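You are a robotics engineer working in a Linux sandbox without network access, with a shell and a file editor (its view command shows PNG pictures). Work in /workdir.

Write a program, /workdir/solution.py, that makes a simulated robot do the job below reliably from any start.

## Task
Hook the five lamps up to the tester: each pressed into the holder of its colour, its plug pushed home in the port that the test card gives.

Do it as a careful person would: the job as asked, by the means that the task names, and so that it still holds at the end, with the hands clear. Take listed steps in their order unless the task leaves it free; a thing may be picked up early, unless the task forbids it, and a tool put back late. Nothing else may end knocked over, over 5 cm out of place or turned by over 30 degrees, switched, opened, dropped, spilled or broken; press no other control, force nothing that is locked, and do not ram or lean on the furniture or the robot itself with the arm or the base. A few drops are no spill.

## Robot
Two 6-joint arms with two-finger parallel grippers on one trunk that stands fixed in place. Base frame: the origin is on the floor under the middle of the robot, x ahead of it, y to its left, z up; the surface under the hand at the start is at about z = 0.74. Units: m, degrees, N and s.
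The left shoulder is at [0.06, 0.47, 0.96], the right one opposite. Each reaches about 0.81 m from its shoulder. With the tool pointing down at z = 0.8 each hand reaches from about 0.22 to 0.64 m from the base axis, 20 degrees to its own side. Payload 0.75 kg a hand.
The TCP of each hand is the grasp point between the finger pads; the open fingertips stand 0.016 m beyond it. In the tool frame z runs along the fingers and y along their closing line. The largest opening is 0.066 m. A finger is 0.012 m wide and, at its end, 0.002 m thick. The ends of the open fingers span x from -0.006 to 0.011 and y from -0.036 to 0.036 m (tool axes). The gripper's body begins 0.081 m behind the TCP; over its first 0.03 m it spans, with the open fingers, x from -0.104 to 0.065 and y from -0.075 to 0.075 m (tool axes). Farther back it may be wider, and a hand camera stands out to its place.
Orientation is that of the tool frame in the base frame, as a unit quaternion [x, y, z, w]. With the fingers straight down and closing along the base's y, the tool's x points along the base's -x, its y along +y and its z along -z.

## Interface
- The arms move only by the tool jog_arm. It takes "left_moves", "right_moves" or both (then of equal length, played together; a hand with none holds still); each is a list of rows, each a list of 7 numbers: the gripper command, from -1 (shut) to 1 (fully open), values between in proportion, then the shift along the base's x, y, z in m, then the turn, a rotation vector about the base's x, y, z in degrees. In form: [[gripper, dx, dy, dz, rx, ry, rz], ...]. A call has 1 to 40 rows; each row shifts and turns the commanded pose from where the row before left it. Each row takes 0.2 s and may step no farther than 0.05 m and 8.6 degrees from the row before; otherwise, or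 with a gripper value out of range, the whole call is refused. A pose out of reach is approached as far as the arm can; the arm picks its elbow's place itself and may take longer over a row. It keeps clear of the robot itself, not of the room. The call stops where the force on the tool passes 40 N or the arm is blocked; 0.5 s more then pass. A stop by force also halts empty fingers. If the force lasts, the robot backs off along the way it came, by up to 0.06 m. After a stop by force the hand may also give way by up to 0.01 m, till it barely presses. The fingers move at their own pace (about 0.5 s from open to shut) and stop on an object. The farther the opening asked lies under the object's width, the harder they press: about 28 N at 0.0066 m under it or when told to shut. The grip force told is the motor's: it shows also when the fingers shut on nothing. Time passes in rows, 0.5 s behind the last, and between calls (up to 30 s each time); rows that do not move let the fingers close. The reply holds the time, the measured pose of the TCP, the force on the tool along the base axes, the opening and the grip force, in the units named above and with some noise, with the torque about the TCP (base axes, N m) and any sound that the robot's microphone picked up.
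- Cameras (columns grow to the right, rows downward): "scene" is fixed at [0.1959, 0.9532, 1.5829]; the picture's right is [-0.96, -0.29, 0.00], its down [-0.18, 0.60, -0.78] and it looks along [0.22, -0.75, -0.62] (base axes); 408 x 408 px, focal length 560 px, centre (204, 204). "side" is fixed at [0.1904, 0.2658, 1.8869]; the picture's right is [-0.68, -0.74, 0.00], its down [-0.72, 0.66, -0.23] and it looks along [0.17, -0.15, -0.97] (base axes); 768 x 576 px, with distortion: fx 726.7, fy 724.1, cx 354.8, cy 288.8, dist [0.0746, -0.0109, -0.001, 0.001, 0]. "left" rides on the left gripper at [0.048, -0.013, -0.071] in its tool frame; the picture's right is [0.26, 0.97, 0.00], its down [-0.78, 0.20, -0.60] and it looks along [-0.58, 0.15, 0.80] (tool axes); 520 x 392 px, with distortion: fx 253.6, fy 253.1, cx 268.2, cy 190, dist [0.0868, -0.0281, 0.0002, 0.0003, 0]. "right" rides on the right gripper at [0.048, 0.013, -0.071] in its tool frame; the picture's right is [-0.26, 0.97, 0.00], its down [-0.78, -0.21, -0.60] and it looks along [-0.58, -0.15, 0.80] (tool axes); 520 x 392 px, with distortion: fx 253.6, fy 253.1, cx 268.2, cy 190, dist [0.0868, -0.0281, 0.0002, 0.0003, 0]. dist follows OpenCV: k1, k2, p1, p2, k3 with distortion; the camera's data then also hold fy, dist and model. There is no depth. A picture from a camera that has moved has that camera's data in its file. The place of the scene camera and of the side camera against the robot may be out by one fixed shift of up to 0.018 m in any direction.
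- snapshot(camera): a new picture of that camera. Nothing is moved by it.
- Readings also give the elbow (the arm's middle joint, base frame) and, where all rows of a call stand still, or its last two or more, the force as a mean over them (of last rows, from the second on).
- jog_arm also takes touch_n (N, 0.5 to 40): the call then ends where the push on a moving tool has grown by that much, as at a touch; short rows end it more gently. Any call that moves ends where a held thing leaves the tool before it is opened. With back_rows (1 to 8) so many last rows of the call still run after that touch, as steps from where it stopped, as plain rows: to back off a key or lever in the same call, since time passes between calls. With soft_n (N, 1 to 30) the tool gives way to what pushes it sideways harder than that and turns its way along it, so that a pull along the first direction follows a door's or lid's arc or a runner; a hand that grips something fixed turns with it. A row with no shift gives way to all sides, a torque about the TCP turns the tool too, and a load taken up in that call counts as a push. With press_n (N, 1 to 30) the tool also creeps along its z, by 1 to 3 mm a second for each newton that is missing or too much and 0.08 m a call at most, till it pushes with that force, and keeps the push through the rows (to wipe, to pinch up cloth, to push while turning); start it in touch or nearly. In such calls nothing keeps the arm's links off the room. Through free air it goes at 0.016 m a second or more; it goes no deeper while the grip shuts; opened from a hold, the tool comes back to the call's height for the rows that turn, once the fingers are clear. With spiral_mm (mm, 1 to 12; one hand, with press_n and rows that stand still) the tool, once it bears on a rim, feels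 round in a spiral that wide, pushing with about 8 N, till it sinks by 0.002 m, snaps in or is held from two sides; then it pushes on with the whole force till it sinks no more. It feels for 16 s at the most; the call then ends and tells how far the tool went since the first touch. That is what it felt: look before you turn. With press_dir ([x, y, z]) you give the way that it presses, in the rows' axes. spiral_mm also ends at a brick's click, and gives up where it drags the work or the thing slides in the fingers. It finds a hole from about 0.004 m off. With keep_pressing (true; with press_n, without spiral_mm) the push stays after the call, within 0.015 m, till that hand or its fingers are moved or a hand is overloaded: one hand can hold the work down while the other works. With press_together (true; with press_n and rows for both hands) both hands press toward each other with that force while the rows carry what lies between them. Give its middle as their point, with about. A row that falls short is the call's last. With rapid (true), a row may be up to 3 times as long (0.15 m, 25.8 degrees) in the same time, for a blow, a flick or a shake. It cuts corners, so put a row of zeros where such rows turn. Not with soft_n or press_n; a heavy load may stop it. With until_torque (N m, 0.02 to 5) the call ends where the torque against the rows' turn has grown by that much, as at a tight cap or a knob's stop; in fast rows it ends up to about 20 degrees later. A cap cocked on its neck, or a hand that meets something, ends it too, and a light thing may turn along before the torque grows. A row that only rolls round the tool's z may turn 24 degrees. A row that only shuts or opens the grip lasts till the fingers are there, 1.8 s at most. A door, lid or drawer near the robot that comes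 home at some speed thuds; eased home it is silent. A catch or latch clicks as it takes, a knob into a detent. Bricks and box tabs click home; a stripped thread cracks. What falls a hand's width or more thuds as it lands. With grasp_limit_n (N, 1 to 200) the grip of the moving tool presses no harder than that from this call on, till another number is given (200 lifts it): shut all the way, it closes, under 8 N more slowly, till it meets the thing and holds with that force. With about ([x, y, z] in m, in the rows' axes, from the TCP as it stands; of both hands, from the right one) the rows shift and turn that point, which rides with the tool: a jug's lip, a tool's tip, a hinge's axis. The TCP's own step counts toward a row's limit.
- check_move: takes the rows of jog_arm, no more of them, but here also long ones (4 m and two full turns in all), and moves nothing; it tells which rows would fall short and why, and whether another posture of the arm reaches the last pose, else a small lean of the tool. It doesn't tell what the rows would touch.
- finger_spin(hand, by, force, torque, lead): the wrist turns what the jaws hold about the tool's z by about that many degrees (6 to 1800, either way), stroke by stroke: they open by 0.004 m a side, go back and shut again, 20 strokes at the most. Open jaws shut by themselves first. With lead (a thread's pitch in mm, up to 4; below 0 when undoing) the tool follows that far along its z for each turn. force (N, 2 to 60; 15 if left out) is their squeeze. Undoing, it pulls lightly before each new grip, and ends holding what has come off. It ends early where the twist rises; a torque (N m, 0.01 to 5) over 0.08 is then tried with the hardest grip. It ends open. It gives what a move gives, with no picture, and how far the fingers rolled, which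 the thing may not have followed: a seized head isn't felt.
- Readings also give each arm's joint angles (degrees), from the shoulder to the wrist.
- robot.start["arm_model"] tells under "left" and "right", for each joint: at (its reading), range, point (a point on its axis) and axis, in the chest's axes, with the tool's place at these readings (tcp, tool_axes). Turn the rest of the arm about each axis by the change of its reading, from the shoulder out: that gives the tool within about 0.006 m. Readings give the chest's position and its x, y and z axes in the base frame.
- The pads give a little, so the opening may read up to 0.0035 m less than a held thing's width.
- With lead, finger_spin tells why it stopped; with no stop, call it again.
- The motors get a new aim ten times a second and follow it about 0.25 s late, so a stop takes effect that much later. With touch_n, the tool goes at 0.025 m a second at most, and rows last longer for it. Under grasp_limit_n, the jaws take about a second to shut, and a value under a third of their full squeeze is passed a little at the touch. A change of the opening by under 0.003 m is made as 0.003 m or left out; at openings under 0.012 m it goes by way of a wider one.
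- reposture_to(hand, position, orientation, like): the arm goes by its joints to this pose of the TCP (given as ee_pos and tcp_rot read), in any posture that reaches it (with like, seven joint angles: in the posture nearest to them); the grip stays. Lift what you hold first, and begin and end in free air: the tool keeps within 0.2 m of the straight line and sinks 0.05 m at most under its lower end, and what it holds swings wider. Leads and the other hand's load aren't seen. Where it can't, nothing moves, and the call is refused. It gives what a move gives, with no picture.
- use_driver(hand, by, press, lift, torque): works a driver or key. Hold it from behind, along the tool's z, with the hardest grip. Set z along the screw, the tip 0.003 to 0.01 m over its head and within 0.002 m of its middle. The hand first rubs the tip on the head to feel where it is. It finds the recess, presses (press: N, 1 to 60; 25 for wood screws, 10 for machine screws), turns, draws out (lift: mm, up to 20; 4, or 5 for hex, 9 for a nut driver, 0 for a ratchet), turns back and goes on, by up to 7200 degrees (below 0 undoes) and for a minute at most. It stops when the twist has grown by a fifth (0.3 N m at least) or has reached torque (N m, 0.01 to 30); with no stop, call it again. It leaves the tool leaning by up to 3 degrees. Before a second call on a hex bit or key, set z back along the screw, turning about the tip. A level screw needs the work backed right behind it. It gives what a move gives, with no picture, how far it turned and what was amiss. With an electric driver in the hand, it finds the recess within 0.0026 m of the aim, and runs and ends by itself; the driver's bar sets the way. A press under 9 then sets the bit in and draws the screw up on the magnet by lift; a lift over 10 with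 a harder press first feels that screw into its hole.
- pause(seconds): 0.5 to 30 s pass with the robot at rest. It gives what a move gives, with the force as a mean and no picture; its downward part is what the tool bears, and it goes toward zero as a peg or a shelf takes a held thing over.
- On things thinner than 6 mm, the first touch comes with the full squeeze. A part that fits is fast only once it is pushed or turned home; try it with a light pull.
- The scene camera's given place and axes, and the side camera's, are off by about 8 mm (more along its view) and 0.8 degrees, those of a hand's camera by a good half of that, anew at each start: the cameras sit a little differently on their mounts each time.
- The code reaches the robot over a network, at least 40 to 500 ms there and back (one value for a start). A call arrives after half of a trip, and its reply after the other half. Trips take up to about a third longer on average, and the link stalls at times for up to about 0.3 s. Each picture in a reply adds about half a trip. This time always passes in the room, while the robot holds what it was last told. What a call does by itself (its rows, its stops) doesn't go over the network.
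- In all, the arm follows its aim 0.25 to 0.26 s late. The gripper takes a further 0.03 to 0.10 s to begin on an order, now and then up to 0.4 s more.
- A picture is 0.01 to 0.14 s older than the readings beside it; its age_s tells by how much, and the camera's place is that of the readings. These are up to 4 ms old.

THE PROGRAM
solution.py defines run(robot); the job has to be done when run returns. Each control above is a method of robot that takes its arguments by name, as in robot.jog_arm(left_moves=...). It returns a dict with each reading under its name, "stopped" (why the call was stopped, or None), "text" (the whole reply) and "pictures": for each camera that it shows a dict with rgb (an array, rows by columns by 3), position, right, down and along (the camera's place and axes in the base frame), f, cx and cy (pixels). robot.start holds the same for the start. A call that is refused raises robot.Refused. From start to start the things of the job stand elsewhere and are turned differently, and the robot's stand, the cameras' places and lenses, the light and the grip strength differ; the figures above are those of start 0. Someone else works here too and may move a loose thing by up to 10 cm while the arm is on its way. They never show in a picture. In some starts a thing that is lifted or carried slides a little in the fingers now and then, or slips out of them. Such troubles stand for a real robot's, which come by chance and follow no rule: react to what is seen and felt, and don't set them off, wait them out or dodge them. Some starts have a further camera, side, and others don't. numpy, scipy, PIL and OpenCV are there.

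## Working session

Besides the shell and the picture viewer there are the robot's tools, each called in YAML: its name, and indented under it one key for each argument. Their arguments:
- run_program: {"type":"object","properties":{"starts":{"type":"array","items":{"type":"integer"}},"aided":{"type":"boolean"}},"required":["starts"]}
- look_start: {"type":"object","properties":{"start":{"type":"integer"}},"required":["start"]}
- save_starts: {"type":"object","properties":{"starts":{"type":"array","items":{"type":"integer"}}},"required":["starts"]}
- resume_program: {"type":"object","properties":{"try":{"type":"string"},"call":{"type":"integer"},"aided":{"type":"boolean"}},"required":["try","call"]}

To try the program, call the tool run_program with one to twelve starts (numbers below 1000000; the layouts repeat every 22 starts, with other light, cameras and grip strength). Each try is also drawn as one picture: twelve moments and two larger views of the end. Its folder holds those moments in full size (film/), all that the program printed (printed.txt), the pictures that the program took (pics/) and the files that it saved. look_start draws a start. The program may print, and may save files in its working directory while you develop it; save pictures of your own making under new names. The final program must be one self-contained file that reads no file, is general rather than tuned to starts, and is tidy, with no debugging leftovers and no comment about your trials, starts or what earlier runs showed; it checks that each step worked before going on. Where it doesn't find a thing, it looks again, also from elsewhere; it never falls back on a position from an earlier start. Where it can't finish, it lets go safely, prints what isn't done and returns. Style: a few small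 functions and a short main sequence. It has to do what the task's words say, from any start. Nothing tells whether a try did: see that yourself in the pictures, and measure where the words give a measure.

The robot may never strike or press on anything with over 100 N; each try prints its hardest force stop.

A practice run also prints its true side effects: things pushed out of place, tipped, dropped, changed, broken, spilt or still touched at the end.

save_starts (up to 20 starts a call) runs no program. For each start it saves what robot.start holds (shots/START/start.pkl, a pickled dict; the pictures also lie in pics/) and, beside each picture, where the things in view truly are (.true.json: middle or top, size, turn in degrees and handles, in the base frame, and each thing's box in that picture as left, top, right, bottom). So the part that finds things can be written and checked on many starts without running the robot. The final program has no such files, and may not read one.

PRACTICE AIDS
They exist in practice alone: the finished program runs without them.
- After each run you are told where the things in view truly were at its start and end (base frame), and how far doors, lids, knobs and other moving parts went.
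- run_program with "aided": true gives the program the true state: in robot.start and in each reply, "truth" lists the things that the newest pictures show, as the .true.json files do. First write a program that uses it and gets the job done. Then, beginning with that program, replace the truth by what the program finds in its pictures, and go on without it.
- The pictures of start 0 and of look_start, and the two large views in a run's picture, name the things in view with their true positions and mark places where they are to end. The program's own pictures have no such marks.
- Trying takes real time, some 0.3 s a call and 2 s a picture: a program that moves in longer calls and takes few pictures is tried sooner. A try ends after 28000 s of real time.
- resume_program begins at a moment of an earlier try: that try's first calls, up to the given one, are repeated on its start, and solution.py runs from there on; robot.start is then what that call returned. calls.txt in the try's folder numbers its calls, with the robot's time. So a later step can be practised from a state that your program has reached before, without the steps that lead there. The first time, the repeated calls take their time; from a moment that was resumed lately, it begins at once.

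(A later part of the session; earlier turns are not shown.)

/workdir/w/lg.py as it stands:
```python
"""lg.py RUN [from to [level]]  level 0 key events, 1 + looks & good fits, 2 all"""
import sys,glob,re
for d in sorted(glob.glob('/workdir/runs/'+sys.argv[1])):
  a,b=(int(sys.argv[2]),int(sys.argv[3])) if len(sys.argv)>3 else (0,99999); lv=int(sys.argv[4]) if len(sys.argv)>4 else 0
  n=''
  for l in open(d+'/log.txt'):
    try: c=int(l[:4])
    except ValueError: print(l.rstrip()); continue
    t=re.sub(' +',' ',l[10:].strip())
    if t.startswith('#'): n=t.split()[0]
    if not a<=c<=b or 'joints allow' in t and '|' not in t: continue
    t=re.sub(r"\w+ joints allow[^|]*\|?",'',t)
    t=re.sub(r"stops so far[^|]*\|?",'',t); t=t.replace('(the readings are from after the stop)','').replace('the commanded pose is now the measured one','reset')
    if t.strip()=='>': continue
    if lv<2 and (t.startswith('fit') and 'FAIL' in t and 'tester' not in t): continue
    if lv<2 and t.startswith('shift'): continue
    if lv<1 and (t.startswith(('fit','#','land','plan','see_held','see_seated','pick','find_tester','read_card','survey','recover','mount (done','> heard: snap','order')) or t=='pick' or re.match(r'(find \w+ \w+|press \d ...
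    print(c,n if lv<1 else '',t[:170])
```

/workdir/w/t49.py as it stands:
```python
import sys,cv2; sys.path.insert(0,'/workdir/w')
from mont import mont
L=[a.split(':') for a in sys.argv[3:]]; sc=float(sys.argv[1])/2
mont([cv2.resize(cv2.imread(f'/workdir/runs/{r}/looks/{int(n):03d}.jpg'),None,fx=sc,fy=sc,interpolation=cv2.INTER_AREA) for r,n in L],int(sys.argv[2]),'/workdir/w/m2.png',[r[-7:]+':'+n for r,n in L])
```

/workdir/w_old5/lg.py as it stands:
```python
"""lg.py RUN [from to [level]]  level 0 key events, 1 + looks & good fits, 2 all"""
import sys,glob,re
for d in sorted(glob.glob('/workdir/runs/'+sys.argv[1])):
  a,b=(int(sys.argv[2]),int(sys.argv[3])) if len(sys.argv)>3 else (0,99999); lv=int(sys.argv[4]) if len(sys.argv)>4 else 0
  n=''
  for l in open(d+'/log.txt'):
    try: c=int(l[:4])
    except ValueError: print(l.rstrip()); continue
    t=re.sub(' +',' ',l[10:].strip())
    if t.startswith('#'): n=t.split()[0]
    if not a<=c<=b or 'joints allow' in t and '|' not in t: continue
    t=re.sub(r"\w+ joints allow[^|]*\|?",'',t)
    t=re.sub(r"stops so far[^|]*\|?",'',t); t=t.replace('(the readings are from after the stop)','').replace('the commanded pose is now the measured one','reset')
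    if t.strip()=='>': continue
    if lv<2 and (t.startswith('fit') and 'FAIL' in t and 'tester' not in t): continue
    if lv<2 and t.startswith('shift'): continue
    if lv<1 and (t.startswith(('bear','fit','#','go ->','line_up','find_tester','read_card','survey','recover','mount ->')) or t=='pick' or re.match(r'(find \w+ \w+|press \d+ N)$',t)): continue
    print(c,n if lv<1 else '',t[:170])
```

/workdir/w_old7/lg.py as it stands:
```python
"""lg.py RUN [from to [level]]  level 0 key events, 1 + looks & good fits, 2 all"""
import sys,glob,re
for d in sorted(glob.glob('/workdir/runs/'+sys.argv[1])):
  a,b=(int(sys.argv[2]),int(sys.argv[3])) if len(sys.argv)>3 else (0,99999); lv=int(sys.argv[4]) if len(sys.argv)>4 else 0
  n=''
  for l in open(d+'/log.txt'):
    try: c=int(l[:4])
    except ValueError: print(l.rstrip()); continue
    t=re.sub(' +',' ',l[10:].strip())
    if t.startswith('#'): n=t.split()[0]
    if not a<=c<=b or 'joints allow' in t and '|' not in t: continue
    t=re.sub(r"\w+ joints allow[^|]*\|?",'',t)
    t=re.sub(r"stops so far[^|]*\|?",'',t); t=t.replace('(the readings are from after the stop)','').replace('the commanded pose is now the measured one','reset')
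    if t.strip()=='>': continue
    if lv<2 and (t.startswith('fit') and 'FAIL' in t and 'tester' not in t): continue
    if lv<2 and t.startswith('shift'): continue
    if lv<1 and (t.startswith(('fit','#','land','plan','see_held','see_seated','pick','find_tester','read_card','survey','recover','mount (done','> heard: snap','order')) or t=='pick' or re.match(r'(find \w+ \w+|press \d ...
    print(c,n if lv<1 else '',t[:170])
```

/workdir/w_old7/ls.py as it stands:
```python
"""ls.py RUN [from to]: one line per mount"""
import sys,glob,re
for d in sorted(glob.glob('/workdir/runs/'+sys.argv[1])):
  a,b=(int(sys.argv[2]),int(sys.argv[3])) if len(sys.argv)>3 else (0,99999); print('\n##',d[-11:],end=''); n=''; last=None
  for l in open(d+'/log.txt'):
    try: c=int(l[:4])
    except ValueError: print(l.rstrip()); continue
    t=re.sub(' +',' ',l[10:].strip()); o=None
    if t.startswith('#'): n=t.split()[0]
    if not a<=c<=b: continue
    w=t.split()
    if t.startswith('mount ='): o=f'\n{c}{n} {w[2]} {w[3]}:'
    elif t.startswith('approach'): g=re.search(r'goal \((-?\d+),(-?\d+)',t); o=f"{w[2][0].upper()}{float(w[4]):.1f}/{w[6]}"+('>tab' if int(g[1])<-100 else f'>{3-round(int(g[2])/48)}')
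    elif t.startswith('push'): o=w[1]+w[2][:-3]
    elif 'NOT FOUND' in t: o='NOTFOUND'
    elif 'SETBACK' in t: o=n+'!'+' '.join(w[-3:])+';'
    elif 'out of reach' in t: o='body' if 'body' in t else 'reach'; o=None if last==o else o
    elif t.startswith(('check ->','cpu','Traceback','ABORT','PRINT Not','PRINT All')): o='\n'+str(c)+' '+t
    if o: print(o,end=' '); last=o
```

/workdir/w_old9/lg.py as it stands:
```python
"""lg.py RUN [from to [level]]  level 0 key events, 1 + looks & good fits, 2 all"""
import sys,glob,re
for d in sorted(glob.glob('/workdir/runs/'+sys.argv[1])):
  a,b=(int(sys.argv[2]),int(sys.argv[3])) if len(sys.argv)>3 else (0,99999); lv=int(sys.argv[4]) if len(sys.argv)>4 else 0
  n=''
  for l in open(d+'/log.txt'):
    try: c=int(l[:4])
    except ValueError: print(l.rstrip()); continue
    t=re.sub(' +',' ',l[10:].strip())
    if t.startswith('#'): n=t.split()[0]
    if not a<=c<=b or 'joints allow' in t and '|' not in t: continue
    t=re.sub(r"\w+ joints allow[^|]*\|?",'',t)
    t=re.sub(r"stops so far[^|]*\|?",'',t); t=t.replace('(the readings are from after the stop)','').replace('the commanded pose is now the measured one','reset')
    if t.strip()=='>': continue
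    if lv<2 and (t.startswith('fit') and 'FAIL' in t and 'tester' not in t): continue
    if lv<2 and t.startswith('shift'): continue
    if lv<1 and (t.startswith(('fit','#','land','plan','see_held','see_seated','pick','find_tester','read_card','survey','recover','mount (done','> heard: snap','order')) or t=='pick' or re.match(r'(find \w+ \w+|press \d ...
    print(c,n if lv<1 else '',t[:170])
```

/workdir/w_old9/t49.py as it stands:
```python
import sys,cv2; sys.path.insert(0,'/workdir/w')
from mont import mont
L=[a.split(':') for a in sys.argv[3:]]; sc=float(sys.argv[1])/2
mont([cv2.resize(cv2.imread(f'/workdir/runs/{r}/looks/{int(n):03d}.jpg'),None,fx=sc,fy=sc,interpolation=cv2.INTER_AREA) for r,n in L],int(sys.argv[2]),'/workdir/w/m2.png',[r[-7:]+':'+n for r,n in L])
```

run_program:
  starts: [136,139,141,142,144,145,146,151,152,153,137,140]
  aided: true

```text
start 136: the program ran to its end; ended at 914 s after 394 calls; force stops 0; side effects: none; picture: runs/039_start136/film.png
truly, at the start (base frame, m): orange lamp lead middle [0.391, 0.066, 0.747]; orange plate lamp middle [0.511, 0.139, 0.774], turned -80.0 degrees; orange lamp plug middle [0.378, -0.088, 0.746], turned -82.0 degrees; red lamp lead middle [0.317, -0.296, 0.747]; red plate lamp middle [0.461, -0.352, 0.774], turned -102.0 degrees; red lamp plug middle [0.271, -0.163, 0.746], turned -109.0 degrees; white lamp lead middle [0.329, 0.211, 0.747]; white plate lamp middle [0.492, 0.247, 0.774], turned -80.0 degrees; white lamp plug middle [0.231, 0.11, 0.746], turned 72.0 degrees; blue lamp lead middle [0.289, -0.364, 0.747]; blue plate lamp middle [0.45, -0.406, 0.774], turned -102.0 degrees; blue lamp plug middle [0.195, -0.259, 0.746], turned 111.0 degrees; green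 lamp lead middle [0.355, 0.142, 0.747]; green plate lamp middle [0.501, 0.193, 0.774], turned -80.0 degrees; green lamp plug middle [0.305, 0.011, 0.746], turned -72.0 degrees; lamp rack middle [0.456, -0.379, 0.751], turned -102.0 degrees
truly, at the end (base frame, m): orange lamp lead middle [0.396, -0.078, 0.778]; orange plate lamp middle [0.478, -0.059, 0.807], turned -104.0 degrees; orange lamp plug middle [0.422, -0.164, 0.767], turned 81.0 degrees; red lamp lead middle [0.377, -0.114, 0.763]; red plate lamp middle [0.484, -0.107, 0.807], turned -83.0 degrees; red lamp plug middle [0.41, -0.069, 0.766], turned 100.0 degrees; white lamp lead middle [0.391, -0.184, 0.764]; white plate lamp middle [0.491, -0.154, 0.807], turned -85.0 degrees; white lamp plug middle [0.437, -0.259, 0.766], turned -77.0 degrees; blue lamp lead middle [0.373, -0.184, 0.777]; blue plate lamp middle [0.498, -0.202, 0.807], turned -71.0 degrees; blue lamp plug middle [0.416, -0.116, 0.766], turned 97.0 degrees; green lamp lead middle [0.423, -0.191, 0.768]; green plate lamp middle [0.505, -0.249, 0.807], turned -126.0 degrees; green lamp plug middle [0.43, -0.212, 0.766], turned -76.0 degrees; brown kit mailer right outer wall middle [0.315, 0.477, 0.741], turned to 0.0 degrees (shut 90.0, open 0.0)
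truly, parts that move: brown kit mailer right outer wall turns from 90 (shut) to 0 (open) degrees: 0 at the start, 0 to 0 on the way, 0 at the end

start 139: the program ran to its end; ended at 1241 s after 530 calls; force stops 2, the hardest at 40 N; side effects: none; picture: runs/039_start139/film.png
truly, at the start (base frame, m): orange lamp lead middle [0.352, 0.174, 0.747]; orange plate lamp middle [0.471, 0.25, 0.774], turned -79.0 degrees; orange lamp plug middle [0.342, 0.02, 0.746], turned -80.0 degrees; red lamp lead middle [0.319, -0.159, 0.747]; red plate lamp middle [0.473, -0.178, 0.774], turned -88.0 degrees; red lamp plug middle [0.243, -0.04, 0.746], turned -95.0 degrees; white lamp lead middle [0.288, 0.319, 0.747]; white plate lamp middle [0.45, 0.358, 0.774], turned -79.0 degrees; white lamp plug middle [0.192, 0.215, 0.746], turned 73.0 degrees; blue lamp lead middle [0.308, -0.231, 0.747]; blue plate lamp middle [0.475, -0.233, 0.774], turned -88.0 degrees; blue lamp plug middle [0.192, -0.152, 0.746], turned 125.0 degrees; green lamp lead middle [0.315, 0.25, 0.747]; green plate lamp middle [0.46, 0.304, 0.774], turned -79.0 degrees; green lamp plug middle [0.267, 0.118, 0.746], turned -71.0 degrees; lamp rack middle [0.46, 0.304, 0.751], turned -79.0 degrees
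truly, at the end (base frame, m): orange lamp lead middle [0.384, 0.104, 0.765]; orange plate lamp middle [0.5, 0.132, 0.807], turned -88.0 degrees; orange lamp plug middle [0.433, 0.035, 0.766], turned 62.0 degrees; red lamp lead middle [0.401, 0.058, 0.769]; red plate lamp middle [0.501, 0.084, 0.807], turned -41.0 degrees; red lamp plug middle [0.432, 0.131, 0.766], turned -86.0 degrees; white lamp lead middle [0.404, -0.011, 0.77]; white plate lamp middle [0.502, 0.036, 0.807], turned -97.0 degrees; white lamp plug middle [0.434, -0.061, 0.766], turned -88.0 degrees; blue lamp lead middle [0.391, 0.0, 0.773]; blue plate lamp middle [0.502, -0.012, 0.807], turned -73.0 degrees; blue lamp plug middle [0.432, 0.082, 0.766], turned -85.0 degrees; green lamp lead middle [0.393, -0.05, 0.77]; green plate lamp middle [0.503, -0.06, 0.807], turned -117.0 degrees; green lamp plug middle [0.434, -0.013, 0.766], turned -89.0 degrees; gold bolt pot middle [0.375, -0.545, 0.769], turned 21.0 degrees

start 141: the program ran to its end; ended at 1126 s after 523 calls; force stops 1, the hardest at 40 N; side effects: none; picture: runs/039_start141/film.png
truly, at the start (base frame, m): orange lamp lead middle [0.454, 0.171, 0.747]; orange plate lamp middle [0.593, 0.188, 0.774], turned -104.0 degrees; orange lamp plug middle [0.379, 0.036, 0.746], turned -106.0 degrees; red lamp lead middle [0.384, -0.252, 0.747]; red plate lamp middle [0.537, -0.276, 0.774], turned -90.0 degrees; red lamp plug middle [0.312, -0.132, 0.746], turned -97.0 degrees; white lamp lead middle [0.458, 0.328, 0.747]; white plate lamp middle [0.621, 0.295, 0.774], turned -104.0 degrees; white lamp plug middle [0.327, 0.276, 0.746], turned 48.0 degrees; blue lamp lead middle [0.371, -0.324, 0.747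]; blue plate lamp middle [0.538, -0.331, 0.774], turned -90.0 degrees; blue lamp plug middle [0.257, -0.242, 0.746], turned 123.0 degrees; green lamp lead middle [0.453, 0.255, 0.747]; green plate lamp middle [0.607, 0.241, 0.774], turned -104.0 degrees; green lamp plug middle [0.353, 0.156, 0.746], turned -97.0 degrees; brown kit mailer middle [0.365, 0.74, 0.741], turned -90.0 degrees
truly, at the end (base frame, m): orange lamp lead middle [0.453, 0.056, 0.768]; orange plate lamp middle [0.558, 0.034, 0.807], turned -133.0 degrees; orange lamp plug middle [0.467, -0.041, 0.766], turned 53.0 degrees; red lamp lead middle [0.469, -0.005, 0.773]; red plate lamp middle [0.545, -0.013, 0.807], turned -57.0 degrees; red lamp plug middle [0.492, 0.051, 0.766], turned -105.0 degrees; white lamp lead middle [0.472, -0.068, 0.786]; white plate lamp middle [0.533, -0.059, 0.807], turned -145.0 degrees; white lamp plug middle [0.443, -0.135, 0.766], turned -104.0 degrees; blue lamp lead middle [0.447, -0.026, 0.775]; blue plate lamp middle [0.521, -0.105, 0.807], turned -71.0 degrees; blue lamp plug middle [0.479, 0.005, 0.765], turned -105.0 degrees; green lamp lead middle [0.463, -0.056, 0.772]; green plate lamp middle [0.509, -0.152, 0.807], turned -140.0 degrees; green lamp plug middle [0.455, -0.088, 0.766], turned 76.0 degrees; fixings packet middle [0.335, 0.42, 0.75], turned -4.0 degrees
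truly, parts that move: brown kit mailer right inner wall turns from 90 (shut) to 0 (open) degrees: 0 at the start, 0 to 0 on the way, 0 at the end

start 142: the program ran to its end; ended at 1398 s after 572 calls; force stops 3, the hardest at 54 N; side effects: none; picture: runs/039_start142/film.png
truly, at the start (base frame, m): orange lamp lead middle [0.411, -0.034, 0.747]; orange plate lamp middle [0.543, 0.016, 0.774], turned -91.0 degrees; orange lamp plug middle [0.369, -0.182, 0.746], turned -92.0 degrees; red lamp lead middle [0.468, -0.357, 0.747]; red plate lamp middle [0.623, -0.36, 0.774], turned -82.0 degrees; red lamp plug middle [0.38, -0.248, 0.746], turned -89.0 degrees; white lamp lead middle [0.378, 0.121, 0.747]; white plate lamp middle [0.545, 0.126, 0.774], turned -91.0 degrees; white lamp plug middle [0.263, 0.04, 0.746], turned 61.0 degrees; blue lamp lead middle [0.466, -0.43, 0.747]; blue plate lamp middle [0.631, -0.414, 0.774], turned -82.0 degrees; blue lamp plug middle [0.341, -0.364, 0.746], turned 131.0 degrees; green lamp lead middle [0.39, 0.048, 0.747]; green plate lamp middle [0.544, 0.071, 0.774], turned -91.0 degrees; green lamp plug middle [0.316, -0.071, 0.746], turned -83.0 degrees; lamp rack middle [0.544, 0.071, 0.751], turned -91.0 degrees
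truly, at the end (base frame, m): orange lamp lead middle [0.395, -0.086, 0.766]; orange plate lamp middle [0.516, -0.072, 0.807], turned -119.0 degrees; orange lamp plug middle [0.43, -0.153, 0.766], turned -55.0 degrees; red lamp lead middle [0.408, -0.111, 0.765]; red plate lamp middle [0.506, -0.119, 0.807], turned -86.0 degrees; red lamp plug middle [0.448, -0.059, 0.766], turned 81.0 degrees; white lamp lead middle [0.384, -0.167, 0.768]; white plate lamp middle [0.497, -0.166, 0.807], turned -115.0 degrees; white lamp plug middle [0.409, -0.247, 0.766], turned -95.0 degrees; blue lamp lead middle [0.383, -0.142, 0.767]; blue plate lamp middle [0.488, -0.213, 0.807], turned -105.0 degrees; blue lamp plug middle [0.439, -0.106, 0.766], turned 116.0 degrees; green lamp lead middle [0.404, -0.199, 0.771]; green plate lamp middle [0.478, -0.261, 0.807], turned -155.0 degrees; green lamp plug middle [0.42, -0.2, 0.766], turned 117.0 degrees; brown kit mailer right front ear middle [0.273, 0.485, 0.741], turned to -0.0 degrees (shut 90.0, open 0.0)
truly, parts that move: brown kit mailer right front ear turns from 90 (shut) to 0 (open) degrees: -0 at the start, -0 to -0 on the way, -0 at the end

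start 144: the program ran to its end; ended at 1085 s after 650 calls; force stops 0; side effects: none; picture: runs/039_start144/film.png
truly, at the start (base frame, m): orange lamp lead middle [0.438, 0.05, 0.747]; orange plate lamp middle [0.578, 0.063, 0.774], turned -106.0 degrees; orange lamp plug middle [0.359, -0.083, 0.746], turned -108.0 degrees; red lamp lead middle [0.505, -0.309, 0.747]; red plate lamp middle [0.647, -0.369, 0.774], turned -104.0 degrees; red lamp plug middle [0.463, -0.175, 0.746], turned -111.0 degrees; white lamp lead middle [0.447, 0.207, 0.747]; white plate lamp middle [0.608, 0.169, 0.774], turned -106.0 degrees; white lamp plug middle [0.314, 0.159, 0.746], turned 46.0 degrees; blue lamp lead middle [0.475, -0.376, 0.747]; blue plate lamp middle [0.634, -0.423, 0.774], turned -104.0 degrees; blue lamp plug middle [0.384, -0.268, 0.746], turned 109.0 degrees; green lamp lead middle [0.439, 0.134, 0.747]; green plate lamp middle [0.593, 0.116, 0.774], turned -106.0 degrees; green lamp plug middle [0.337, 0.038, 0.746], turned -98.0 degrees; lamp rack middle [0.593, 0.116, 0.751], turned -106.0 degrees
truly, at the end (base frame, m): orange lamp lead middle [0.438, 0.049, 0.747]; orange plate lamp middle [0.576, 0.061, 0.774], turned -106.0 degrees; orange lamp plug middle [0.359, -0.083, 0.746], turned -118.0 degrees; red lamp lead middle [0.45, -0.133, 0.765]; red plate lamp middle [0.564, -0.114, 0.807], turned -85.0 degrees; red lamp plug middle [0.489, -0.076, 0.766], turned 98.0 degrees; white lamp lead middle [0.462, -0.196, 0.773]; white plate lamp middle [0.57, -0.162, 0.807], turned -124.0 degrees; white lamp plug middle [0.515, -0.266, 0.766], turned 92.0 degrees; blue lamp lead middle [0.456, -0.195, 0.768]; blue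 plate lamp middle [0.577, -0.21, 0.807], turned -84.0 degrees; blue lamp plug middle [0.496, -0.124, 0.766], turned -155.0 degrees; green lamp lead middle [0.45, 0.042, 0.748]; green plate lamp middle [0.55, -0.002, 0.751], turned 23.0 degrees; green lamp plug middle [0.336, 0.031, 0.746], turned 1.0 degrees; lamp tester middle [0.57, -0.162, 0.768], turned -82.0 degrees
truly, parts that move: brown kit mailer right front ear turns from 90 (shut) to 0 (open) degrees: -0 at the start, -0 to -0 on the way, -0 at the end; brown kit mailer right wall top turns from 90 (shut) to 0 (open) degrees: 0 at the start, 0 to 0 on the way, 0 at the end; brown kit mailer right inner wall turns from 90 (shut) to 0 (open) degrees: 0 at the start, 0 to 0 on the way, 0 at the end

start 145: the program ran to its end; ended at 1625 s after 687 calls; force stops 4, the hardest at 52 N; side effects: tester was pushed out of place; lamp red is still touched; picture: runs/039_start145/film.png
truly, at the start (base frame, m): orange lamp lead middle [0.375, 0.116, 0.747]; orange plate lamp middle [0.507, 0.163, 0.774], turned -92.0 degrees; orange lamp plug middle [0.33, -0.032, 0.746], turned -93.0 degrees; red lamp lead middle [0.382, -0.25, 0.747]; red plate lamp middle [0.536, -0.236, 0.774], turned -76.0 degrees; red lamp plug middle [0.282, -0.151, 0.746], turned -83.0 degrees; white lamp lead middle [0.345, 0.271, 0.747]; white plate lamp middle [0.511, 0.272, 0.774], turned -92.0 degrees; white lamp plug middle [0.228, 0.192, 0.746], turned 60.0 degrees; blue lamp lead middle [0.387, -0.323, 0.747]; blue plate lamp middle [0.55, -0.29, 0.774], turned -76.0 degrees; blue lamp plug middle [0.256, -0.271, 0.746], turned 137.0 degrees; green lamp lead middle [0.355, 0.198, 0.747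]; green plate lamp middle [0.509, 0.218, 0.774], turned -92.0 degrees; green lamp plug middle [0.279, 0.08, 0.746], turned -84.0 degrees; lamp tester middle [0.447, -0.022, 0.768], turned -102.0 degrees
truly, at the end (base frame, m): orange lamp lead middle [0.337, -0.311, 0.765]; orange plate lamp middle [0.321, -0.196, 0.807], turned -5.0 degrees; orange lamp plug middle [0.415, -0.268, 0.766], turned 154.0 degrees; red lamp lead middle [0.227, -0.129, 0.894]; red plate lamp middle [0.198, -0.108, 0.992], turned -161.0 degrees; red lamp plug middle [0.329, -0.213, 0.808], turned 24.0 degrees; white lamp lead middle [0.428, -0.3, 0.774]; white plate lamp middle [0.417, -0.199, 0.807], turned -26.0 degrees; white lamp plug middle [0.511, -0.27, 0.766], turned 177.0 degrees; blue lamp lead middle [0.44, -0.297, 0.783]; blue plate lamp middle [0.465, -0.2, 0.807], turned 29.0 degrees; blue lamp plug middle [0.367, -0.267, 0.766], turned 177.0 degrees; green lamp lead middle [0.491, -0.295, 0.771]; green plate lamp middle [0.513, -0.202, 0.807], turned -36.0 degrees; green lamp plug middle [0.463, -0.271, 0.765], turned -177.0 degrees; brown kit mailer right inner wall middle [0.315, 0.508, 0.741], turned to 0.0 degrees (shut 90.0, open 0.0)
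truly, parts that move: brown kit mailer right inner wall turns from 90 (shut) to 0 (open) degrees: 0 at the start, 0 to 0 on the way, 0 at the end

start 146: the program ran to its end; ended at 914 s after 369 calls; force stops 3, the hardest at 40 N; side effects: kit rack2 was pushed out of place; picture: runs/039_start146/film.png
truly, at the start (base frame, m): orange lamp lead middle [0.413, 0.236, 0.747]; orange plate lamp middle [0.539, 0.298, 0.774], turned -86.0 degrees; orange lamp plug middle [0.386, 0.084, 0.746], turned -87.0 degrees; red lamp lead middle [0.461, -0.18, 0.747]; red plate lamp middle [0.612, -0.146, 0.774], turned -68.0 degrees; red lamp plug middle [0.348, -0.095, 0.746], turned -75.0 degrees; white lamp lead middle [0.366, 0.387, 0.747]; white plate lamp middle [0.531, 0.407, 0.774], turned -86.0 degrees; white lamp plug middle [0.259, 0.295, 0.746], turned 67.0 degrees; blue lamp lead middle [0.475, -0.252, 0.747]; blue plate lamp middle [0.632, -0.197, 0.774], turned -68.0 degrees; blue lamp plug middle [0.339, -0.218, 0.746], turned 145.0 degrees; green lamp lead middle [0.385, 0.316, 0.747]; green plate lamp middle [0.535, 0.352, 0.774], turned -86.0 degrees; green lamp plug middle [0.322, 0.19, 0.746], turned -78.0 degrees; lamp tester middle [0.496, 0.065, 0.768], turned -96.0 degrees
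truly, at the end (base frame, m): orange lamp lead middle [0.399, 0.159, 0.765]; orange plate lamp middle [0.516, 0.16, 0.807], turned -111.0 degrees; orange lamp plug middle [0.433, 0.076, 0.766], turned 46.0 degrees; red lamp lead middle [0.389, 0.138, 0.77]; red plate lamp middle [0.508, 0.113, 0.807], turned -73.0 degrees; red lamp plug middle [0.448, 0.17, 0.766], turned 84.0 degrees; white lamp lead middle [0.405, 0.41, 0.744]; white plate lamp middle [0.55, 0.503, 0.751], turned -157.0 degrees; white lamp plug middle [0.274, 0.299, 0.746], turned -7.0 degrees; blue lamp lead middle [0.475, -0.252, 0.747]; blue plate lamp middle [0.632, -0.197, 0.774], turned -67.0 degrees; blue lamp plug middle [0.339, -0.218, 0.746], turned 162.0 degrees; green lamp lead middle [0.393, -0.001, 0.772]; green plate lamp middle [0.485, -0.03, 0.807], turned -145.0 degrees; green lamp plug middle [0.425, 0.029, 0.766], turned -99.0 degrees; lamp rack middle [0.621, -0.172, 0.751], turned -67.0 degrees

start 151: the program ran to its end; ended at 872 s after 388 calls; force stops 0; side effects: none; picture: runs/039_start151/film.png
truly, at the start (base frame, m): orange lamp lead middle [0.378, 0.118, 0.747]; orange plate lamp middle [0.514, 0.154, 0.774], turned -97.0 degrees; orange lamp plug middle [0.322, -0.025, 0.746], turned -98.0 degrees; red lamp lead middle [0.383, -0.247, 0.747]; red plate lamp middle [0.536, -0.272, 0.774], turned -90.0 degrees; red lamp plug middle [0.311, -0.126, 0.746], turned -97.0 degrees; white lamp lead middle [0.361, 0.275, 0.747]; white plate lamp middle [0.527, 0.264, 0.774], turned -97.0 degrees; white lamp plug middle [0.238, 0.206, 0.746], turned 56.0 degrees; blue lamp lead middle [0.37, -0.319, 0.747]; blue plate lamp middle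 [0.536, -0.327, 0.774], turned -90.0 degrees; blue lamp plug middle [0.256, -0.236, 0.746], turned 123.0 degrees; green lamp lead middle [0.366, 0.202, 0.747]; green plate lamp middle [0.52, 0.209, 0.774], turned -97.0 degrees; green lamp plug middle [0.28, 0.09, 0.746], turned -89.0 degrees; brown kit mailer middle [0.365, 0.74, 0.741], turned -90.0 degrees
truly, at the end (base frame, m): orange lamp lead middle [0.407, 0.059, 0.766]; orange plate lamp middle [0.525, 0.053, 0.807], turned -118.0 degrees; orange lamp plug middle [0.438, -0.026, 0.766], turned 39.0 degrees; red lamp lead middle [0.402, 0.02, 0.766]; red plate lamp middle [0.515, 0.006, 0.807], turned -71.0 degrees; red lamp plug middle [0.458, 0.068, 0.766], turned -103.0 degrees; white lamp lead middle [0.435, -0.034, 0.783]; white plate lamp middle [0.505, -0.041, 0.807], turned -138.0 degrees; white lamp plug middle [0.417, -0.12, 0.766], turned 78.0 degrees; blue lamp lead middle [0.385, -0.037, 0.775]; blue plate lamp middle [0.494, -0.087, 0.807], turned -89.0 degrees; blue lamp plug middle [0.448, 0.021, 0.766], turned -106.0 degrees; green lamp lead middle [0.396, -0.063, 0.771]; green plate lamp middle [0.484, -0.134, 0.807], turned -134.0 degrees; green lamp plug middle [0.428, -0.073, 0.766], turned 80.0 degrees; brown kit mailer right inner wall middle [0.365, 0.508, 0.741], turned to 0.0 degrees (shut 90.0, open 0.0)
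truly, parts that move: brown kit mailer right inner wall turns from 90 (shut) to 0 (open) degrees: 0 at the start, 0 to 0 on the way, 0 at the end

start 152: the program ran to its end; ended at 1062 s after 493 calls; force stops 0; side effects: none; picture: runs/039_start152/film.png
truly, at the start (base frame, m): orange lamp lead middle [0.378, 0.036, 0.747]; orange plate lamp middle [0.492, 0.118, 0.774], turned -75.0 degrees; orange lamp plug middle [0.378, -0.119, 0.746], turned -77.0 degrees; red lamp lead middle [0.382, -0.332, 0.747]; red plate lamp middle [0.524, -0.392, 0.774], turned -104.0 degrees; red lamp plug middle [0.34, -0.197, 0.746], turned -111.0 degrees; white lamp lead middle [0.305, 0.175, 0.747]; white plate lamp middle [0.464, 0.225, 0.774], turned -75.0 degrees; white lamp plug middle [0.216, 0.066, 0.746], turned 77.0 degrees; blue lamp lead middle [0.352, -0.399, 0.747]; blue plate lamp middle [0.511, -0.446, 0.774], turned -104.0 degrees; blue lamp plug middle [0.261, -0.291, 0.746], turned 109.0 degrees; green lamp lead middle [0.336, 0.109, 0.747]; green plate lamp middle [0.478, 0.171, 0.774], turned -75.0 degrees; green lamp plug middle [0.297, -0.026, 0.746], turned -68.0 degrees; lamp rack middle [0.478, 0.171, 0.751], turned -75.0 degrees
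truly, at the end (base frame, m): orange lamp lead middle [0.391, -0.114, 0.776]; orange plate lamp middle [0.494, -0.048, 0.807], turned -103.0 degrees; orange lamp plug middle [0.431, -0.147, 0.766], turned 93.0 degrees; red lamp lead middle [0.38, -0.104, 0.766]; red plate lamp middle [0.496, -0.095, 0.807], turned -77.0 degrees; red lamp plug middle [0.425, -0.052, 0.766], turned 119.0 degrees; white lamp lead middle [0.392, -0.183, 0.776]; white plate lamp middle [0.499, -0.143, 0.807], turned -87.0 degrees; white lamp plug middle [0.436, -0.243, 0.766], turned -86.0 degrees; blue lamp lead middle [0.387, -0.169, 0.768]; blue plate lamp middle [0.502, -0.191, 0.807], turned -86.0 degrees; blue lamp plug middle [0.428, -0.099, 0.766], turned 67.0 degrees; green lamp lead middle [0.418, -0.182, 0.771]; green plate lamp middle [0.505, -0.239, 0.807], turned -99.0 degrees; green lamp plug middle [0.433, -0.195, 0.766], turned -87.0 degrees; brown kit mailer right outer wall middle [0.315, 0.477, 0.741], turned to 0.0 degrees (shut 90.0, open 0.0)
truly, parts that move: brown kit mailer right outer wall turns from 90 (shut) to 0 (open) degrees: 0 at the start, 0 to 0 on the way, 0 at the end

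start 153: the program ran to its end; ended at 67 s after 22 calls; force stops 0; side effects: none; picture: runs/039_start153/film.png
truly, at the start (base frame, m): orange lamp lead middle [0.348, 0.202, 0.747]; orange plate lamp middle [0.487, 0.22, 0.774], turned -104.0 degrees; orange lamp plug middle [0.273, 0.067, 0.746], turned -106.0 degrees; red lamp lead middle [0.373, -0.183, 0.747]; red plate lamp middle [0.522, -0.228, 0.774], turned -97.0 degrees; red lamp plug middle [0.318, -0.054, 0.746], turned -104.0 degrees; white lamp lead middle [0.351, 0.359, 0.747]; white plate lamp middle [0.514, 0.326, 0.774], turned -104.0 degrees; white lamp plug middle [0.22, 0.307, 0.746], turned 48.0 degrees; blue lamp lead middle [0.351, -0.253, 0.747]; blue plate lamp middle [0.515, -0.282, 0.774], turned -97.0 degrees; blue lamp plug middle [0.249, -0.156, 0.746], turned 116.0 degrees; green lamp lead middle [0.346, 0.286, 0.747]; green plate lamp middle [0.5, 0.273, 0.774], turned -104.0 degrees; green lamp plug middle [0.246, 0.187, 0.746], turned -97.0 degrees; lamp tester middle [0.505, 0.002, 0.768], turned -89.0 degrees
truly, at the end (base frame, m): orange lamp lead middle [0.348, 0.202, 0.747]; orange plate lamp middle [0.487, 0.22, 0.774], turned -104.0 degrees; orange lamp plug middle [0.273, 0.067, 0.746], turned -106.0 degrees; red lamp lead middle [0.373, -0.183, 0.747]; red plate lamp middle [0.522, -0.228, 0.774], turned -97.0 degrees; red lamp plug middle [0.318, -0.054, 0.746], turned -104.0 degrees; white lamp lead middle [0.351, 0.359, 0.747]; white plate lamp middle [0.514, 0.326, 0.774], turned -104.0 degrees; white lamp plug middle [0.22, 0.307, 0.746], turned 48.0 degrees; blue lamp lead middle [0.351, -0.253, 0.747]; blue plate lamp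 middle [0.515, -0.282, 0.774], turned -97.0 degrees; blue lamp plug middle [0.249, -0.156, 0.746], turned 116.0 degrees; green lamp lead middle [0.346, 0.286, 0.747]; green plate lamp middle [0.5, 0.273, 0.774], turned -104.0 degrees; green lamp plug middle [0.246, 0.187, 0.746], turned -97.0 degrees; fixings packet middle [0.285, 0.47, 0.75], turned -4.0 degrees

start 137: the program ran to its end; ended at 1063 s after 442 calls; force stops 0; side effects: none; picture: runs/039_start137/film.png
truly, at the start (base frame, m): orange lamp lead middle [0.348, 0.126, 0.747]; orange plate lamp middle [0.479, 0.174, 0.774], turned -91.0 degrees; orange lamp plug middle [0.305, -0.023, 0.746], turned -93.0 degrees; red lamp lead middle [0.318, -0.203, 0.747]; red plate lamp middle [0.472, -0.214, 0.774], turned -85.0 degrees; red lamp plug middle [0.235, -0.089, 0.746], turned -92.0 degrees; white lamp lead middle [0.316, 0.28, 0.747]; white plate lamp middle [0.482, 0.284, 0.774], turned -91.0 degrees; white lamp plug middle [0.2, 0.2, 0.746], turned 61.0 degrees; blue lamp lead middle [0.311, -0.276, 0.747]; blue plate lamp middle [0.477, -0.269, 0.774], turned -85.0 degrees; blue lamp plug middle [0.19, -0.203, 0.746], turned 128.0 degrees; green lamp lead middle [0.327, 0.208, 0.747]; green plate lamp middle [0.481, 0.229, 0.774], turned -91.0 degrees; green lamp plug middle [0.252, 0.089, 0.746], turned -84.0 degrees; lamp tester middle [0.427, -0.018, 0.768], turned -96.0 degrees
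truly, at the end (base frame, m): orange lamp lead middle [0.322, 0.06, 0.761]; orange plate lamp middle [0.438, 0.077, 0.807], turned -89.0 degrees; orange lamp plug middle [0.358, -0.011, 0.766], turned 84.0 degrees; red lamp lead middle [0.324, 0.025, 0.767]; red plate lamp middle [0.433, 0.029, 0.807], turned -69.0 degrees; red lamp plug middle [0.37, 0.085, 0.766], turned -97.0 degrees; white lamp lead middle [0.318, -0.024, 0.764]; white plate lamp middle [0.427, -0.018, 0.807], turned -120.0 degrees; white lamp plug middle [0.348, -0.106, 0.766], turned -92.0 degrees; blue lamp lead middle [0.311, -0.034, 0.772]; blue plate lamp middle [0.422, -0.066, 0.807], turned -90.0 degrees; blue lamp plug middle [0.364, 0.037, 0.765], turned -117.0 degrees; green lamp lead middle [0.339, -0.087, 0.779]; green plate lamp middle [0.417, -0.114, 0.807], turned -139.0 degrees; green lamp plug middle [0.353, -0.058, 0.766], turned -95.0 degrees; fixings packet middle [0.285, 0.47, 0.75], turned -4.0 degrees

start 140: the program ran to its end; ended at 1170 s after 511 calls; force stops 1, the hardest at 46 N; side effects: none; picture: runs/039_start140/film.png
truly, at the start (base frame, m): orange lamp lead middle [0.379, 0.059, 0.747]; orange plate lamp middle [0.515, 0.093, 0.774], turned -98.0 degrees; orange lamp plug middle [0.32, -0.083, 0.746], turned -99.0 degrees; red lamp lead middle [0.353, -0.275, 0.747]; red plate lamp middle [0.505, -0.306, 0.774], turned -92.0 degrees; red lamp plug middle [0.286, -0.151, 0.746], turned -99.0 degrees; white lamp lead middle [0.364, 0.217, 0.747]; white plate lamp middle [0.53, 0.202, 0.774], turned -98.0 degrees; white lamp plug middle [0.24, 0.15, 0.746], turned 55.0 degrees; blue lamp lead middle [0.337, -0.346,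 0.747]; blue plate lamp middle [0.502, -0.361, 0.774], turned -92.0 degrees; blue lamp plug middle [0.226, -0.258, 0.746], turned 121.0 degrees; green lamp lead middle [0.368, 0.143, 0.747]; green plate lamp middle [0.522, 0.147, 0.774], turned -98.0 degrees; green lamp plug middle [0.28, 0.033, 0.746], turned -90.0 degrees; lamp tester middle [0.469, -0.109, 0.768], turned -94.0 degrees
truly, at the end (base frame, m): orange lamp lead middle [0.394, -0.026, 0.775]; orange plate lamp middle [0.476, -0.013, 0.807], turned -103.0 degrees; orange lamp plug middle [0.399, -0.105, 0.765], turned 33.0 degrees; red lamp lead middle [0.359, -0.051, 0.762]; red plate lamp middle [0.472, -0.061, 0.807], turned -85.0 degrees; red lamp plug middle [0.408, -0.009, 0.766], turned -101.0 degrees; white lamp lead middle [0.352, -0.127, 0.771]; white plate lamp middle [0.469, -0.109, 0.807], turned -128.0 degrees; white lamp plug middle [0.394, -0.2, 0.766], turned 80.0 degrees; blue lamp lead middle [0.374, -0.074, 0.769]; blue plate lamp middle [0.466, -0.157, 0.807], turned -86.0 degrees; blue lamp plug middle [0.404, -0.057, 0.766], turned -94.0 degrees; green lamp lead middle [0.392, -0.123, 0.766]; green plate lamp middle [0.462, -0.205, 0.807], turned -117.0 degrees; green lamp plug middle [0.398, -0.152, 0.766], turned 86.0 degrees; brown kit mailer right front ear middle [0.273, 0.535, 0.741], turned to -0.0 degrees (shut 90.0, open 0.0)
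truly, parts that move: brown kit mailer right front ear turns from 90 (shut) to 0 (open) degrees: -0 at the start, -0 to -0 on the way, -0 at the end
```

```bash
cd /workdir/w; python3 ls.py '039*' | cut -c1-420
```

```text
## 39_start136
20#9 green lamp: L1.4/130>1 R0.9/115>5 SNAP11 
70#19 green plug: R0.7/25>4 SNAP11 
104#26 red lamp: R0.6/115>2 LAID SNAP11 
134#31 red plug: R0.5/25>1 SNAP11 
166#38 white lamp: L1.4/130>1 R0.7/115>3 SNAP11 
215#48 white plug: R1.6/20>5 SNAP13 
251#55 orange lamp: L1.3/130>1 LAID SNAP25 
289#60 orange plug: R0.8/25>3 SNAP13 
326#67 blue lamp: R0.9/110>4 LAID SNAP11 
355#72 blue plug: R0.7/25>2 SNAP11 
393 check -> [] 
394 PRINT All five lamps are hooked up. 
394 cpu 127 
## 39_start137
28#11 orange lamp: L0.6/115>1 SNAP13 
57#16 orange plug: L0.8/25>3 #22miss SNAP11 
110#26 red lamp: R1.0/115>2 LAID SNAP9 
141#32 red plug: R2.4/40>1 #39STOP FAIL22 L0.7/30>1 SNAP13 
212#43 white lamp: L0.9/120>3 LAID SNAP13 
245#48 white plug: L2.8/25>5 SNAP18 
284#55 green lamp: L1.5/135>5 LAID SNAP11 
314#60 green plug: L1.1/25>4 SNAP9 
350#67 blue lamp: R0.6/115>4 LAID #72miss SNAP11 
395#75 blue plug: R2.4/25>2 SNAP20 
441 check -> [] 
442 PRINT All five lamps are hooked up. 
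442 cpu 169 
## 39_start139
22#9 red lamp: R1.9/135>2 LAID SNAP22 
59#14 red plug: L1.1/25>1 SNAP15 
96#21 orange lamp: L0.5/115>1 SNAP13 
121#26 orange plug: L0.8/25>3 SNAP11 
156#33 white lamp: L1.0/125>3 LAID SNAP9 
188#39 white plug: L0.9/170>tab R0.5/30>5 SNAP11 
242#49 green lamp: L2.1/135>5 LAID SNAP9 
272#54 green plug: L1.3/25>4 #60miss #64STOP FAIL19 R1.1/30>4 #68STOP FAIL20 R1.9/20>4 FAIL22 L1.9/35>4 FAIL22 R2.6/30>4 SNAP20 
451#78 blue lamp: R1.1/130>4 LAID SNAP11 
483#83 blue plug: R1.5/30>2 SNAP15 
529 check -> [] 
530 PRINT All five lamps are hooked up. 
530 cpu 150 
## 39_start140
32#13 red lamp: R0.7/115>2 SNAP13 
60#18 red plug: R0.6/30>1 SNAP13 
98#25 green lamp: L0.8/115>1 R0.9/125>5 LAID SNAP16 
154#35 green plug: R1.4/20>4 SNAP11 
195#43 orange lamp: L0.8/120>1 LAID SNAP9 
225#48 orange plug: L0.8/195>tab #51STOP #51!arm was stopped; L1.4/180>tab R0.7/25>3 SNAP18 
294#63 blue lamp: R0.5/115>4 LAID SNAP11 
323#68 blue plug: R0.6/170>tab R0.6/25>2 SNAP13 
376#78 white lamp: L2.8/125>3 LAID #81!in the fingers; #82!in the fingers; #83!in the fingers; #84!in the fingers; #85!in the fingers; #85!into its socket; R2.0/135>3 LAID #92miss SNAP25 
468#95 white plug: R0.6/25>5 SNAP11 
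510 check -> [] 
511 PRINT All five lamps are hooked up. 
511 cpu 186 
## 39_start141
28#11 green lamp: L1.7/120>2 R1.3/135>5 reach LAID SNAP25 
90#21 green plug: R1.1/25>4 SNAP13 
134#28 orange lamp: L1.0/120>1 SNAP13 
162#33 orange plug: L1.3/30>3 #40STOP FAIL14 R1.3/30>3 SNAP20 
234#44 red lamp: R1.8/130>2 LAID FAIL25 R2.3/120>2 SNAP6 
287#53 red plug: L0.9/195>tab L0.8/25>1 SNAP13 
349#66 white lamp: L1.9/135>3 LAID SNAP11 
379#71 white plug: L0.7/180>tab R1.3/30>5 SNAP9 
434#82 blue lamp: R0.8/120>4 LAID SNAP11 
463#87 blue plug: R0.6/170>tab R1.4/30>2 SNAP18 
522 check -> [] 
523 PRINT All five lamps are hooked up. 
523 cpu 167 
## 39_start142
33#13 red lamp: R0.7/115>2 SNAP13 
59#18 red plug: R0.6/170>tab #21STOP #21!arm was stopped; R1.1/-15>tab R1.2/25>1 #33!reach the tester; FAIL15 R1.9/35>1 #37!reach the tester; FAIL16 L2.0/30>1 #40STOP #40!arm was stopped; SNAP18 
169#40 green lamp: R4.0/135>5 LAID SNAP16 
204#46 green plug: R0.8/25>4 SNAP13 
242#53 white lamp: L5.5/140>1 R0.7/120>3 LAID SNAP11 
296#63 white plug: R1.5/25>5 #66STOP #66!arm was stopped; R2.3/35>5 #75!from near by; body #81!from near by; #82!in the fingers; #83!in the fingers; #84!in the fingers; #84!into its socket; R2.7/20>5 SNAP11 
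405#92 orange lamp: R1.8/130>1 LAID SNAP18 
437#97 orange plug: R0.6/170>tab R0.6/25>3 SNAP15 
490#107 blue lamp: R1.0/115>4 SNAP11 
515#112 blue plug: R0.6/170>tab R0.9/20>2 SNAP13 
571 check -> [] 
572 PRINT All five lamps are hooked up. 
572 cpu 263 
## 39_start144
33#13 red lamp: R0.8/115>2 SNAP16 
62#18 red plug: R0.6/25>1 #25!reach the tester; FAIL15 R1.4/35>1 SNAP16 
131#29 blue lamp: R0.6/115>4 SNAP16 
162#34 blue plug: R0.6/25>2 SNAP13 
199#41 white lamp: L5.2/135>1 R1.5/125>3 LAID FAIL25 R1.7/115>3 SNAP6 
275#54 white plug: R1.2/20>5 SNAP11 
314#61 green lamp: L3.6/140>1 reach #72miss reach #78miss reach #82!from near by; reach #91!was not found; reach #97miss reach #97!into its socket; reach #102!where it was; reach #104!where it was; reach #106!where it was; reach #108!where it was; reach #110!where it was; reach #112!where it was; reach #114!where it was; 
609#114 orange lamp: reach #115!where it was; reach #122!the orange lamp; 
650 ABORT 
650 cpu 192 
## 39_start145
36#14 orange lamp: L0.5/115>1 SNAP16 
63#19 orange plug: L0.9/25>3 SNAP15 
106#26 green lamp: L1.5/135>5 LAID SNAP9 
137#32 green plug: L0.9/25>4 SNAP18 
178#39 red lamp: R1.1/125>2 LAID SNAP11 
210#44 red plug: R1.5/180>tab L2.0/25>1 SNAP11 
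269#54 white lamp: L0.7/120>3 LAID SNAP13 
301#59 white plug: L0.6/170>tab R1.0/30>5 #67POP #70POP SNAP13 
377#77 blue lamp: R1.0/110>4 SNAP22 
406#82 blue plug: R1.1/25>2 SNAP11 
451 check -> ['red lamp', 'red plug'] 
451#94 red lamp: R3.7/145>2 #98STOP #98!arm was stopped; R5.6/145>2 #101STOP #101!arm was stopped; R6.9/150>2 #104STOP #104!arm was stopped; R8.6/150>2 #107STOP #107!arm was stopped; R7.8/140>2 #113!from near by; #117miss #120miss #124!from near by; #127!from near by; #127!into its socket; R10.5/180>tab R3.6/130>2 #144!was not found; #153!was not found; #162!was not found; #171!was not found; #180!was not found; 
687 ABORT 
687 cpu 438 
## 39_start146
20#8 orange lamp: L0.5/115>1 SNAP13 
48#13 orange plug: L0.8/25>3 SNAP11 
87#20 green lamp: L1.1/125>5 LAID SNAP18 
120#25 green plug: L0.5/25>4 SNAP13 
155#32 red lamp: R2.7/140>2 LAID L1.2/125>2 reach LAID SNAP11 
216#42 red plug: L0.8/25>1 #49STOP #49!arm was stopped; FAIL16 L1.4/35>1 SNAP16 
280#53 white lamp: L0.7/115>3 #55STOP #55!arm was stopped; L2.5/140>3 #57STOP #57!arm was stopped; L3.3/150>3 #59STOP #59!arm was stopped; L4.0/140>3 #62!from near by; L11.4/135>3 #65!from near by; #70!the white lamp; L9.2/145>3 #76!from near by; L9.2/145>3 #79STOP #79!arm was stopped; 
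362#79 blue lamp: #79!the blue lamp; #80!the blue lamp; #81!the blue lamp; #82!the blue lamp; 
369 ABORT 
369 cpu 225 
## 39_start151
20#8 orange lamp: L0.7/120>1 SNAP16 
46#13 orange plug: L0.9/30>3 SNAP17 
90#20 red lamp: R1.8/135>2 SNAP16 
119#25 red plug: R2.2/30>1 SNAP18 
154#32 green lamp: L1.2/130>3 R0.9/125>5 LAID SNAP18 
211#42 green plug: R0.8/25>4 SNAP11 
244#49 white lamp: L1.3/130>3 LAID SNAP11 
274#54 white plug: R1.9/20>5 SNAP13 
317#61 blue lamp: R0.8/115>4 SNAP16 
344#66 blue plug: R1.4/25>2 SNAP18 
387 check -> [] 
388 PRINT All five lamps are hooked up. 
388 cpu 134 
## 39_start152
20#9 red lamp: R0.7/115>2 SNAP18 
48#14 red plug: R0.5/30>1 SNAP13 
84#21 green lamp: L1.3/130>1 R1.0/115>5 LAID SNAP16 
138#31 green plug: R0.6/170>tab R0.5/25>4 SNAP13 
186#41 orange lamp: L1.2/130>1 LAID SNAP13 
217#46 orange plug: R0.8/30>3 SNAP11 
256#53 blue lamp: R0.7/115>4 LAID SNAP16 
287#58 blue plug: R0.6/25>2 SNAP15 
323#65 white lamp: L5.6/140>3 LAID #70miss #71!in the fingers; #72!in the fingers; #73!in the fingers; #74!in the fingers; #74!into its socket; R0.9/195>tab R1.7/135>3 LAID FAIL25 R1.0/115>3 SNAP6 
442#87 white plug: R0.7/170>tab R0.6/25>5 SNAP9 
492 check -> [] 
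493 PRINT All five lamps are hooked up. 
493 cpu 177 
## 39_start153#8!was not found; 
22 PRINT Not done: orange lamp, red lamp, white lamp, blue lamp, green lamp, orange plug, red plug, white plug, blue plug, green plug 
22 cpu 18 
```

```bash
cd /workdir/w; python3 lg.py 039_start153 0 99 2 | cut -c1-130; python3 t49.py 0.62 4 039_start153:{1,2,3,4,5,6,7,8}
```

```text
0  find_tester
3  fit finger 0.90 (348,-70,1036 h-165 e-19) d[3.3 0.0 0.4 0.1 0.4 -0.5]
3  #1 look right [421. -63. 986.] [ 53. 28. 67. -12. 71. 40.]
5  #2 look right [328. -26. 982.] [ 66. 27. 69. -19. 77. 68.]
7  #3 look right [ 472. -133. 992.] [ 44. 25. 70. -15. 70. 48.]
10  fit finger 0.90 (413,113,1028 h164 e-19) d[0.0 2.7 3.5 0.2 0.4 0.2]
10  #4 look left [481. 106. 981.] [ 44. 30. 65. -11. 70. 32.]
13  #5 look right [ 379. -155. 999.] [48. 14. 84. -8. 76. 49.]
16  #6 look left [380. 95. 997.] [53. 24. 69. -8. 82. 54.]
19  #7 look right [486. -74. 957.] [ 49. 31. 70. -20. 57. 41.]
21  #8 look right [297. -27. 998.] [ 66. 27. 64. -10. 86. 66.]
21  !! SETBACK the tester was not found
21  PRINT the tester was not found
22  PRINT Not done: orange lamp, red lamp, white lamp, blue lamp, green lamp, orange plug, red plug, white plug, blue plug, green 
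22  cpu 18
```

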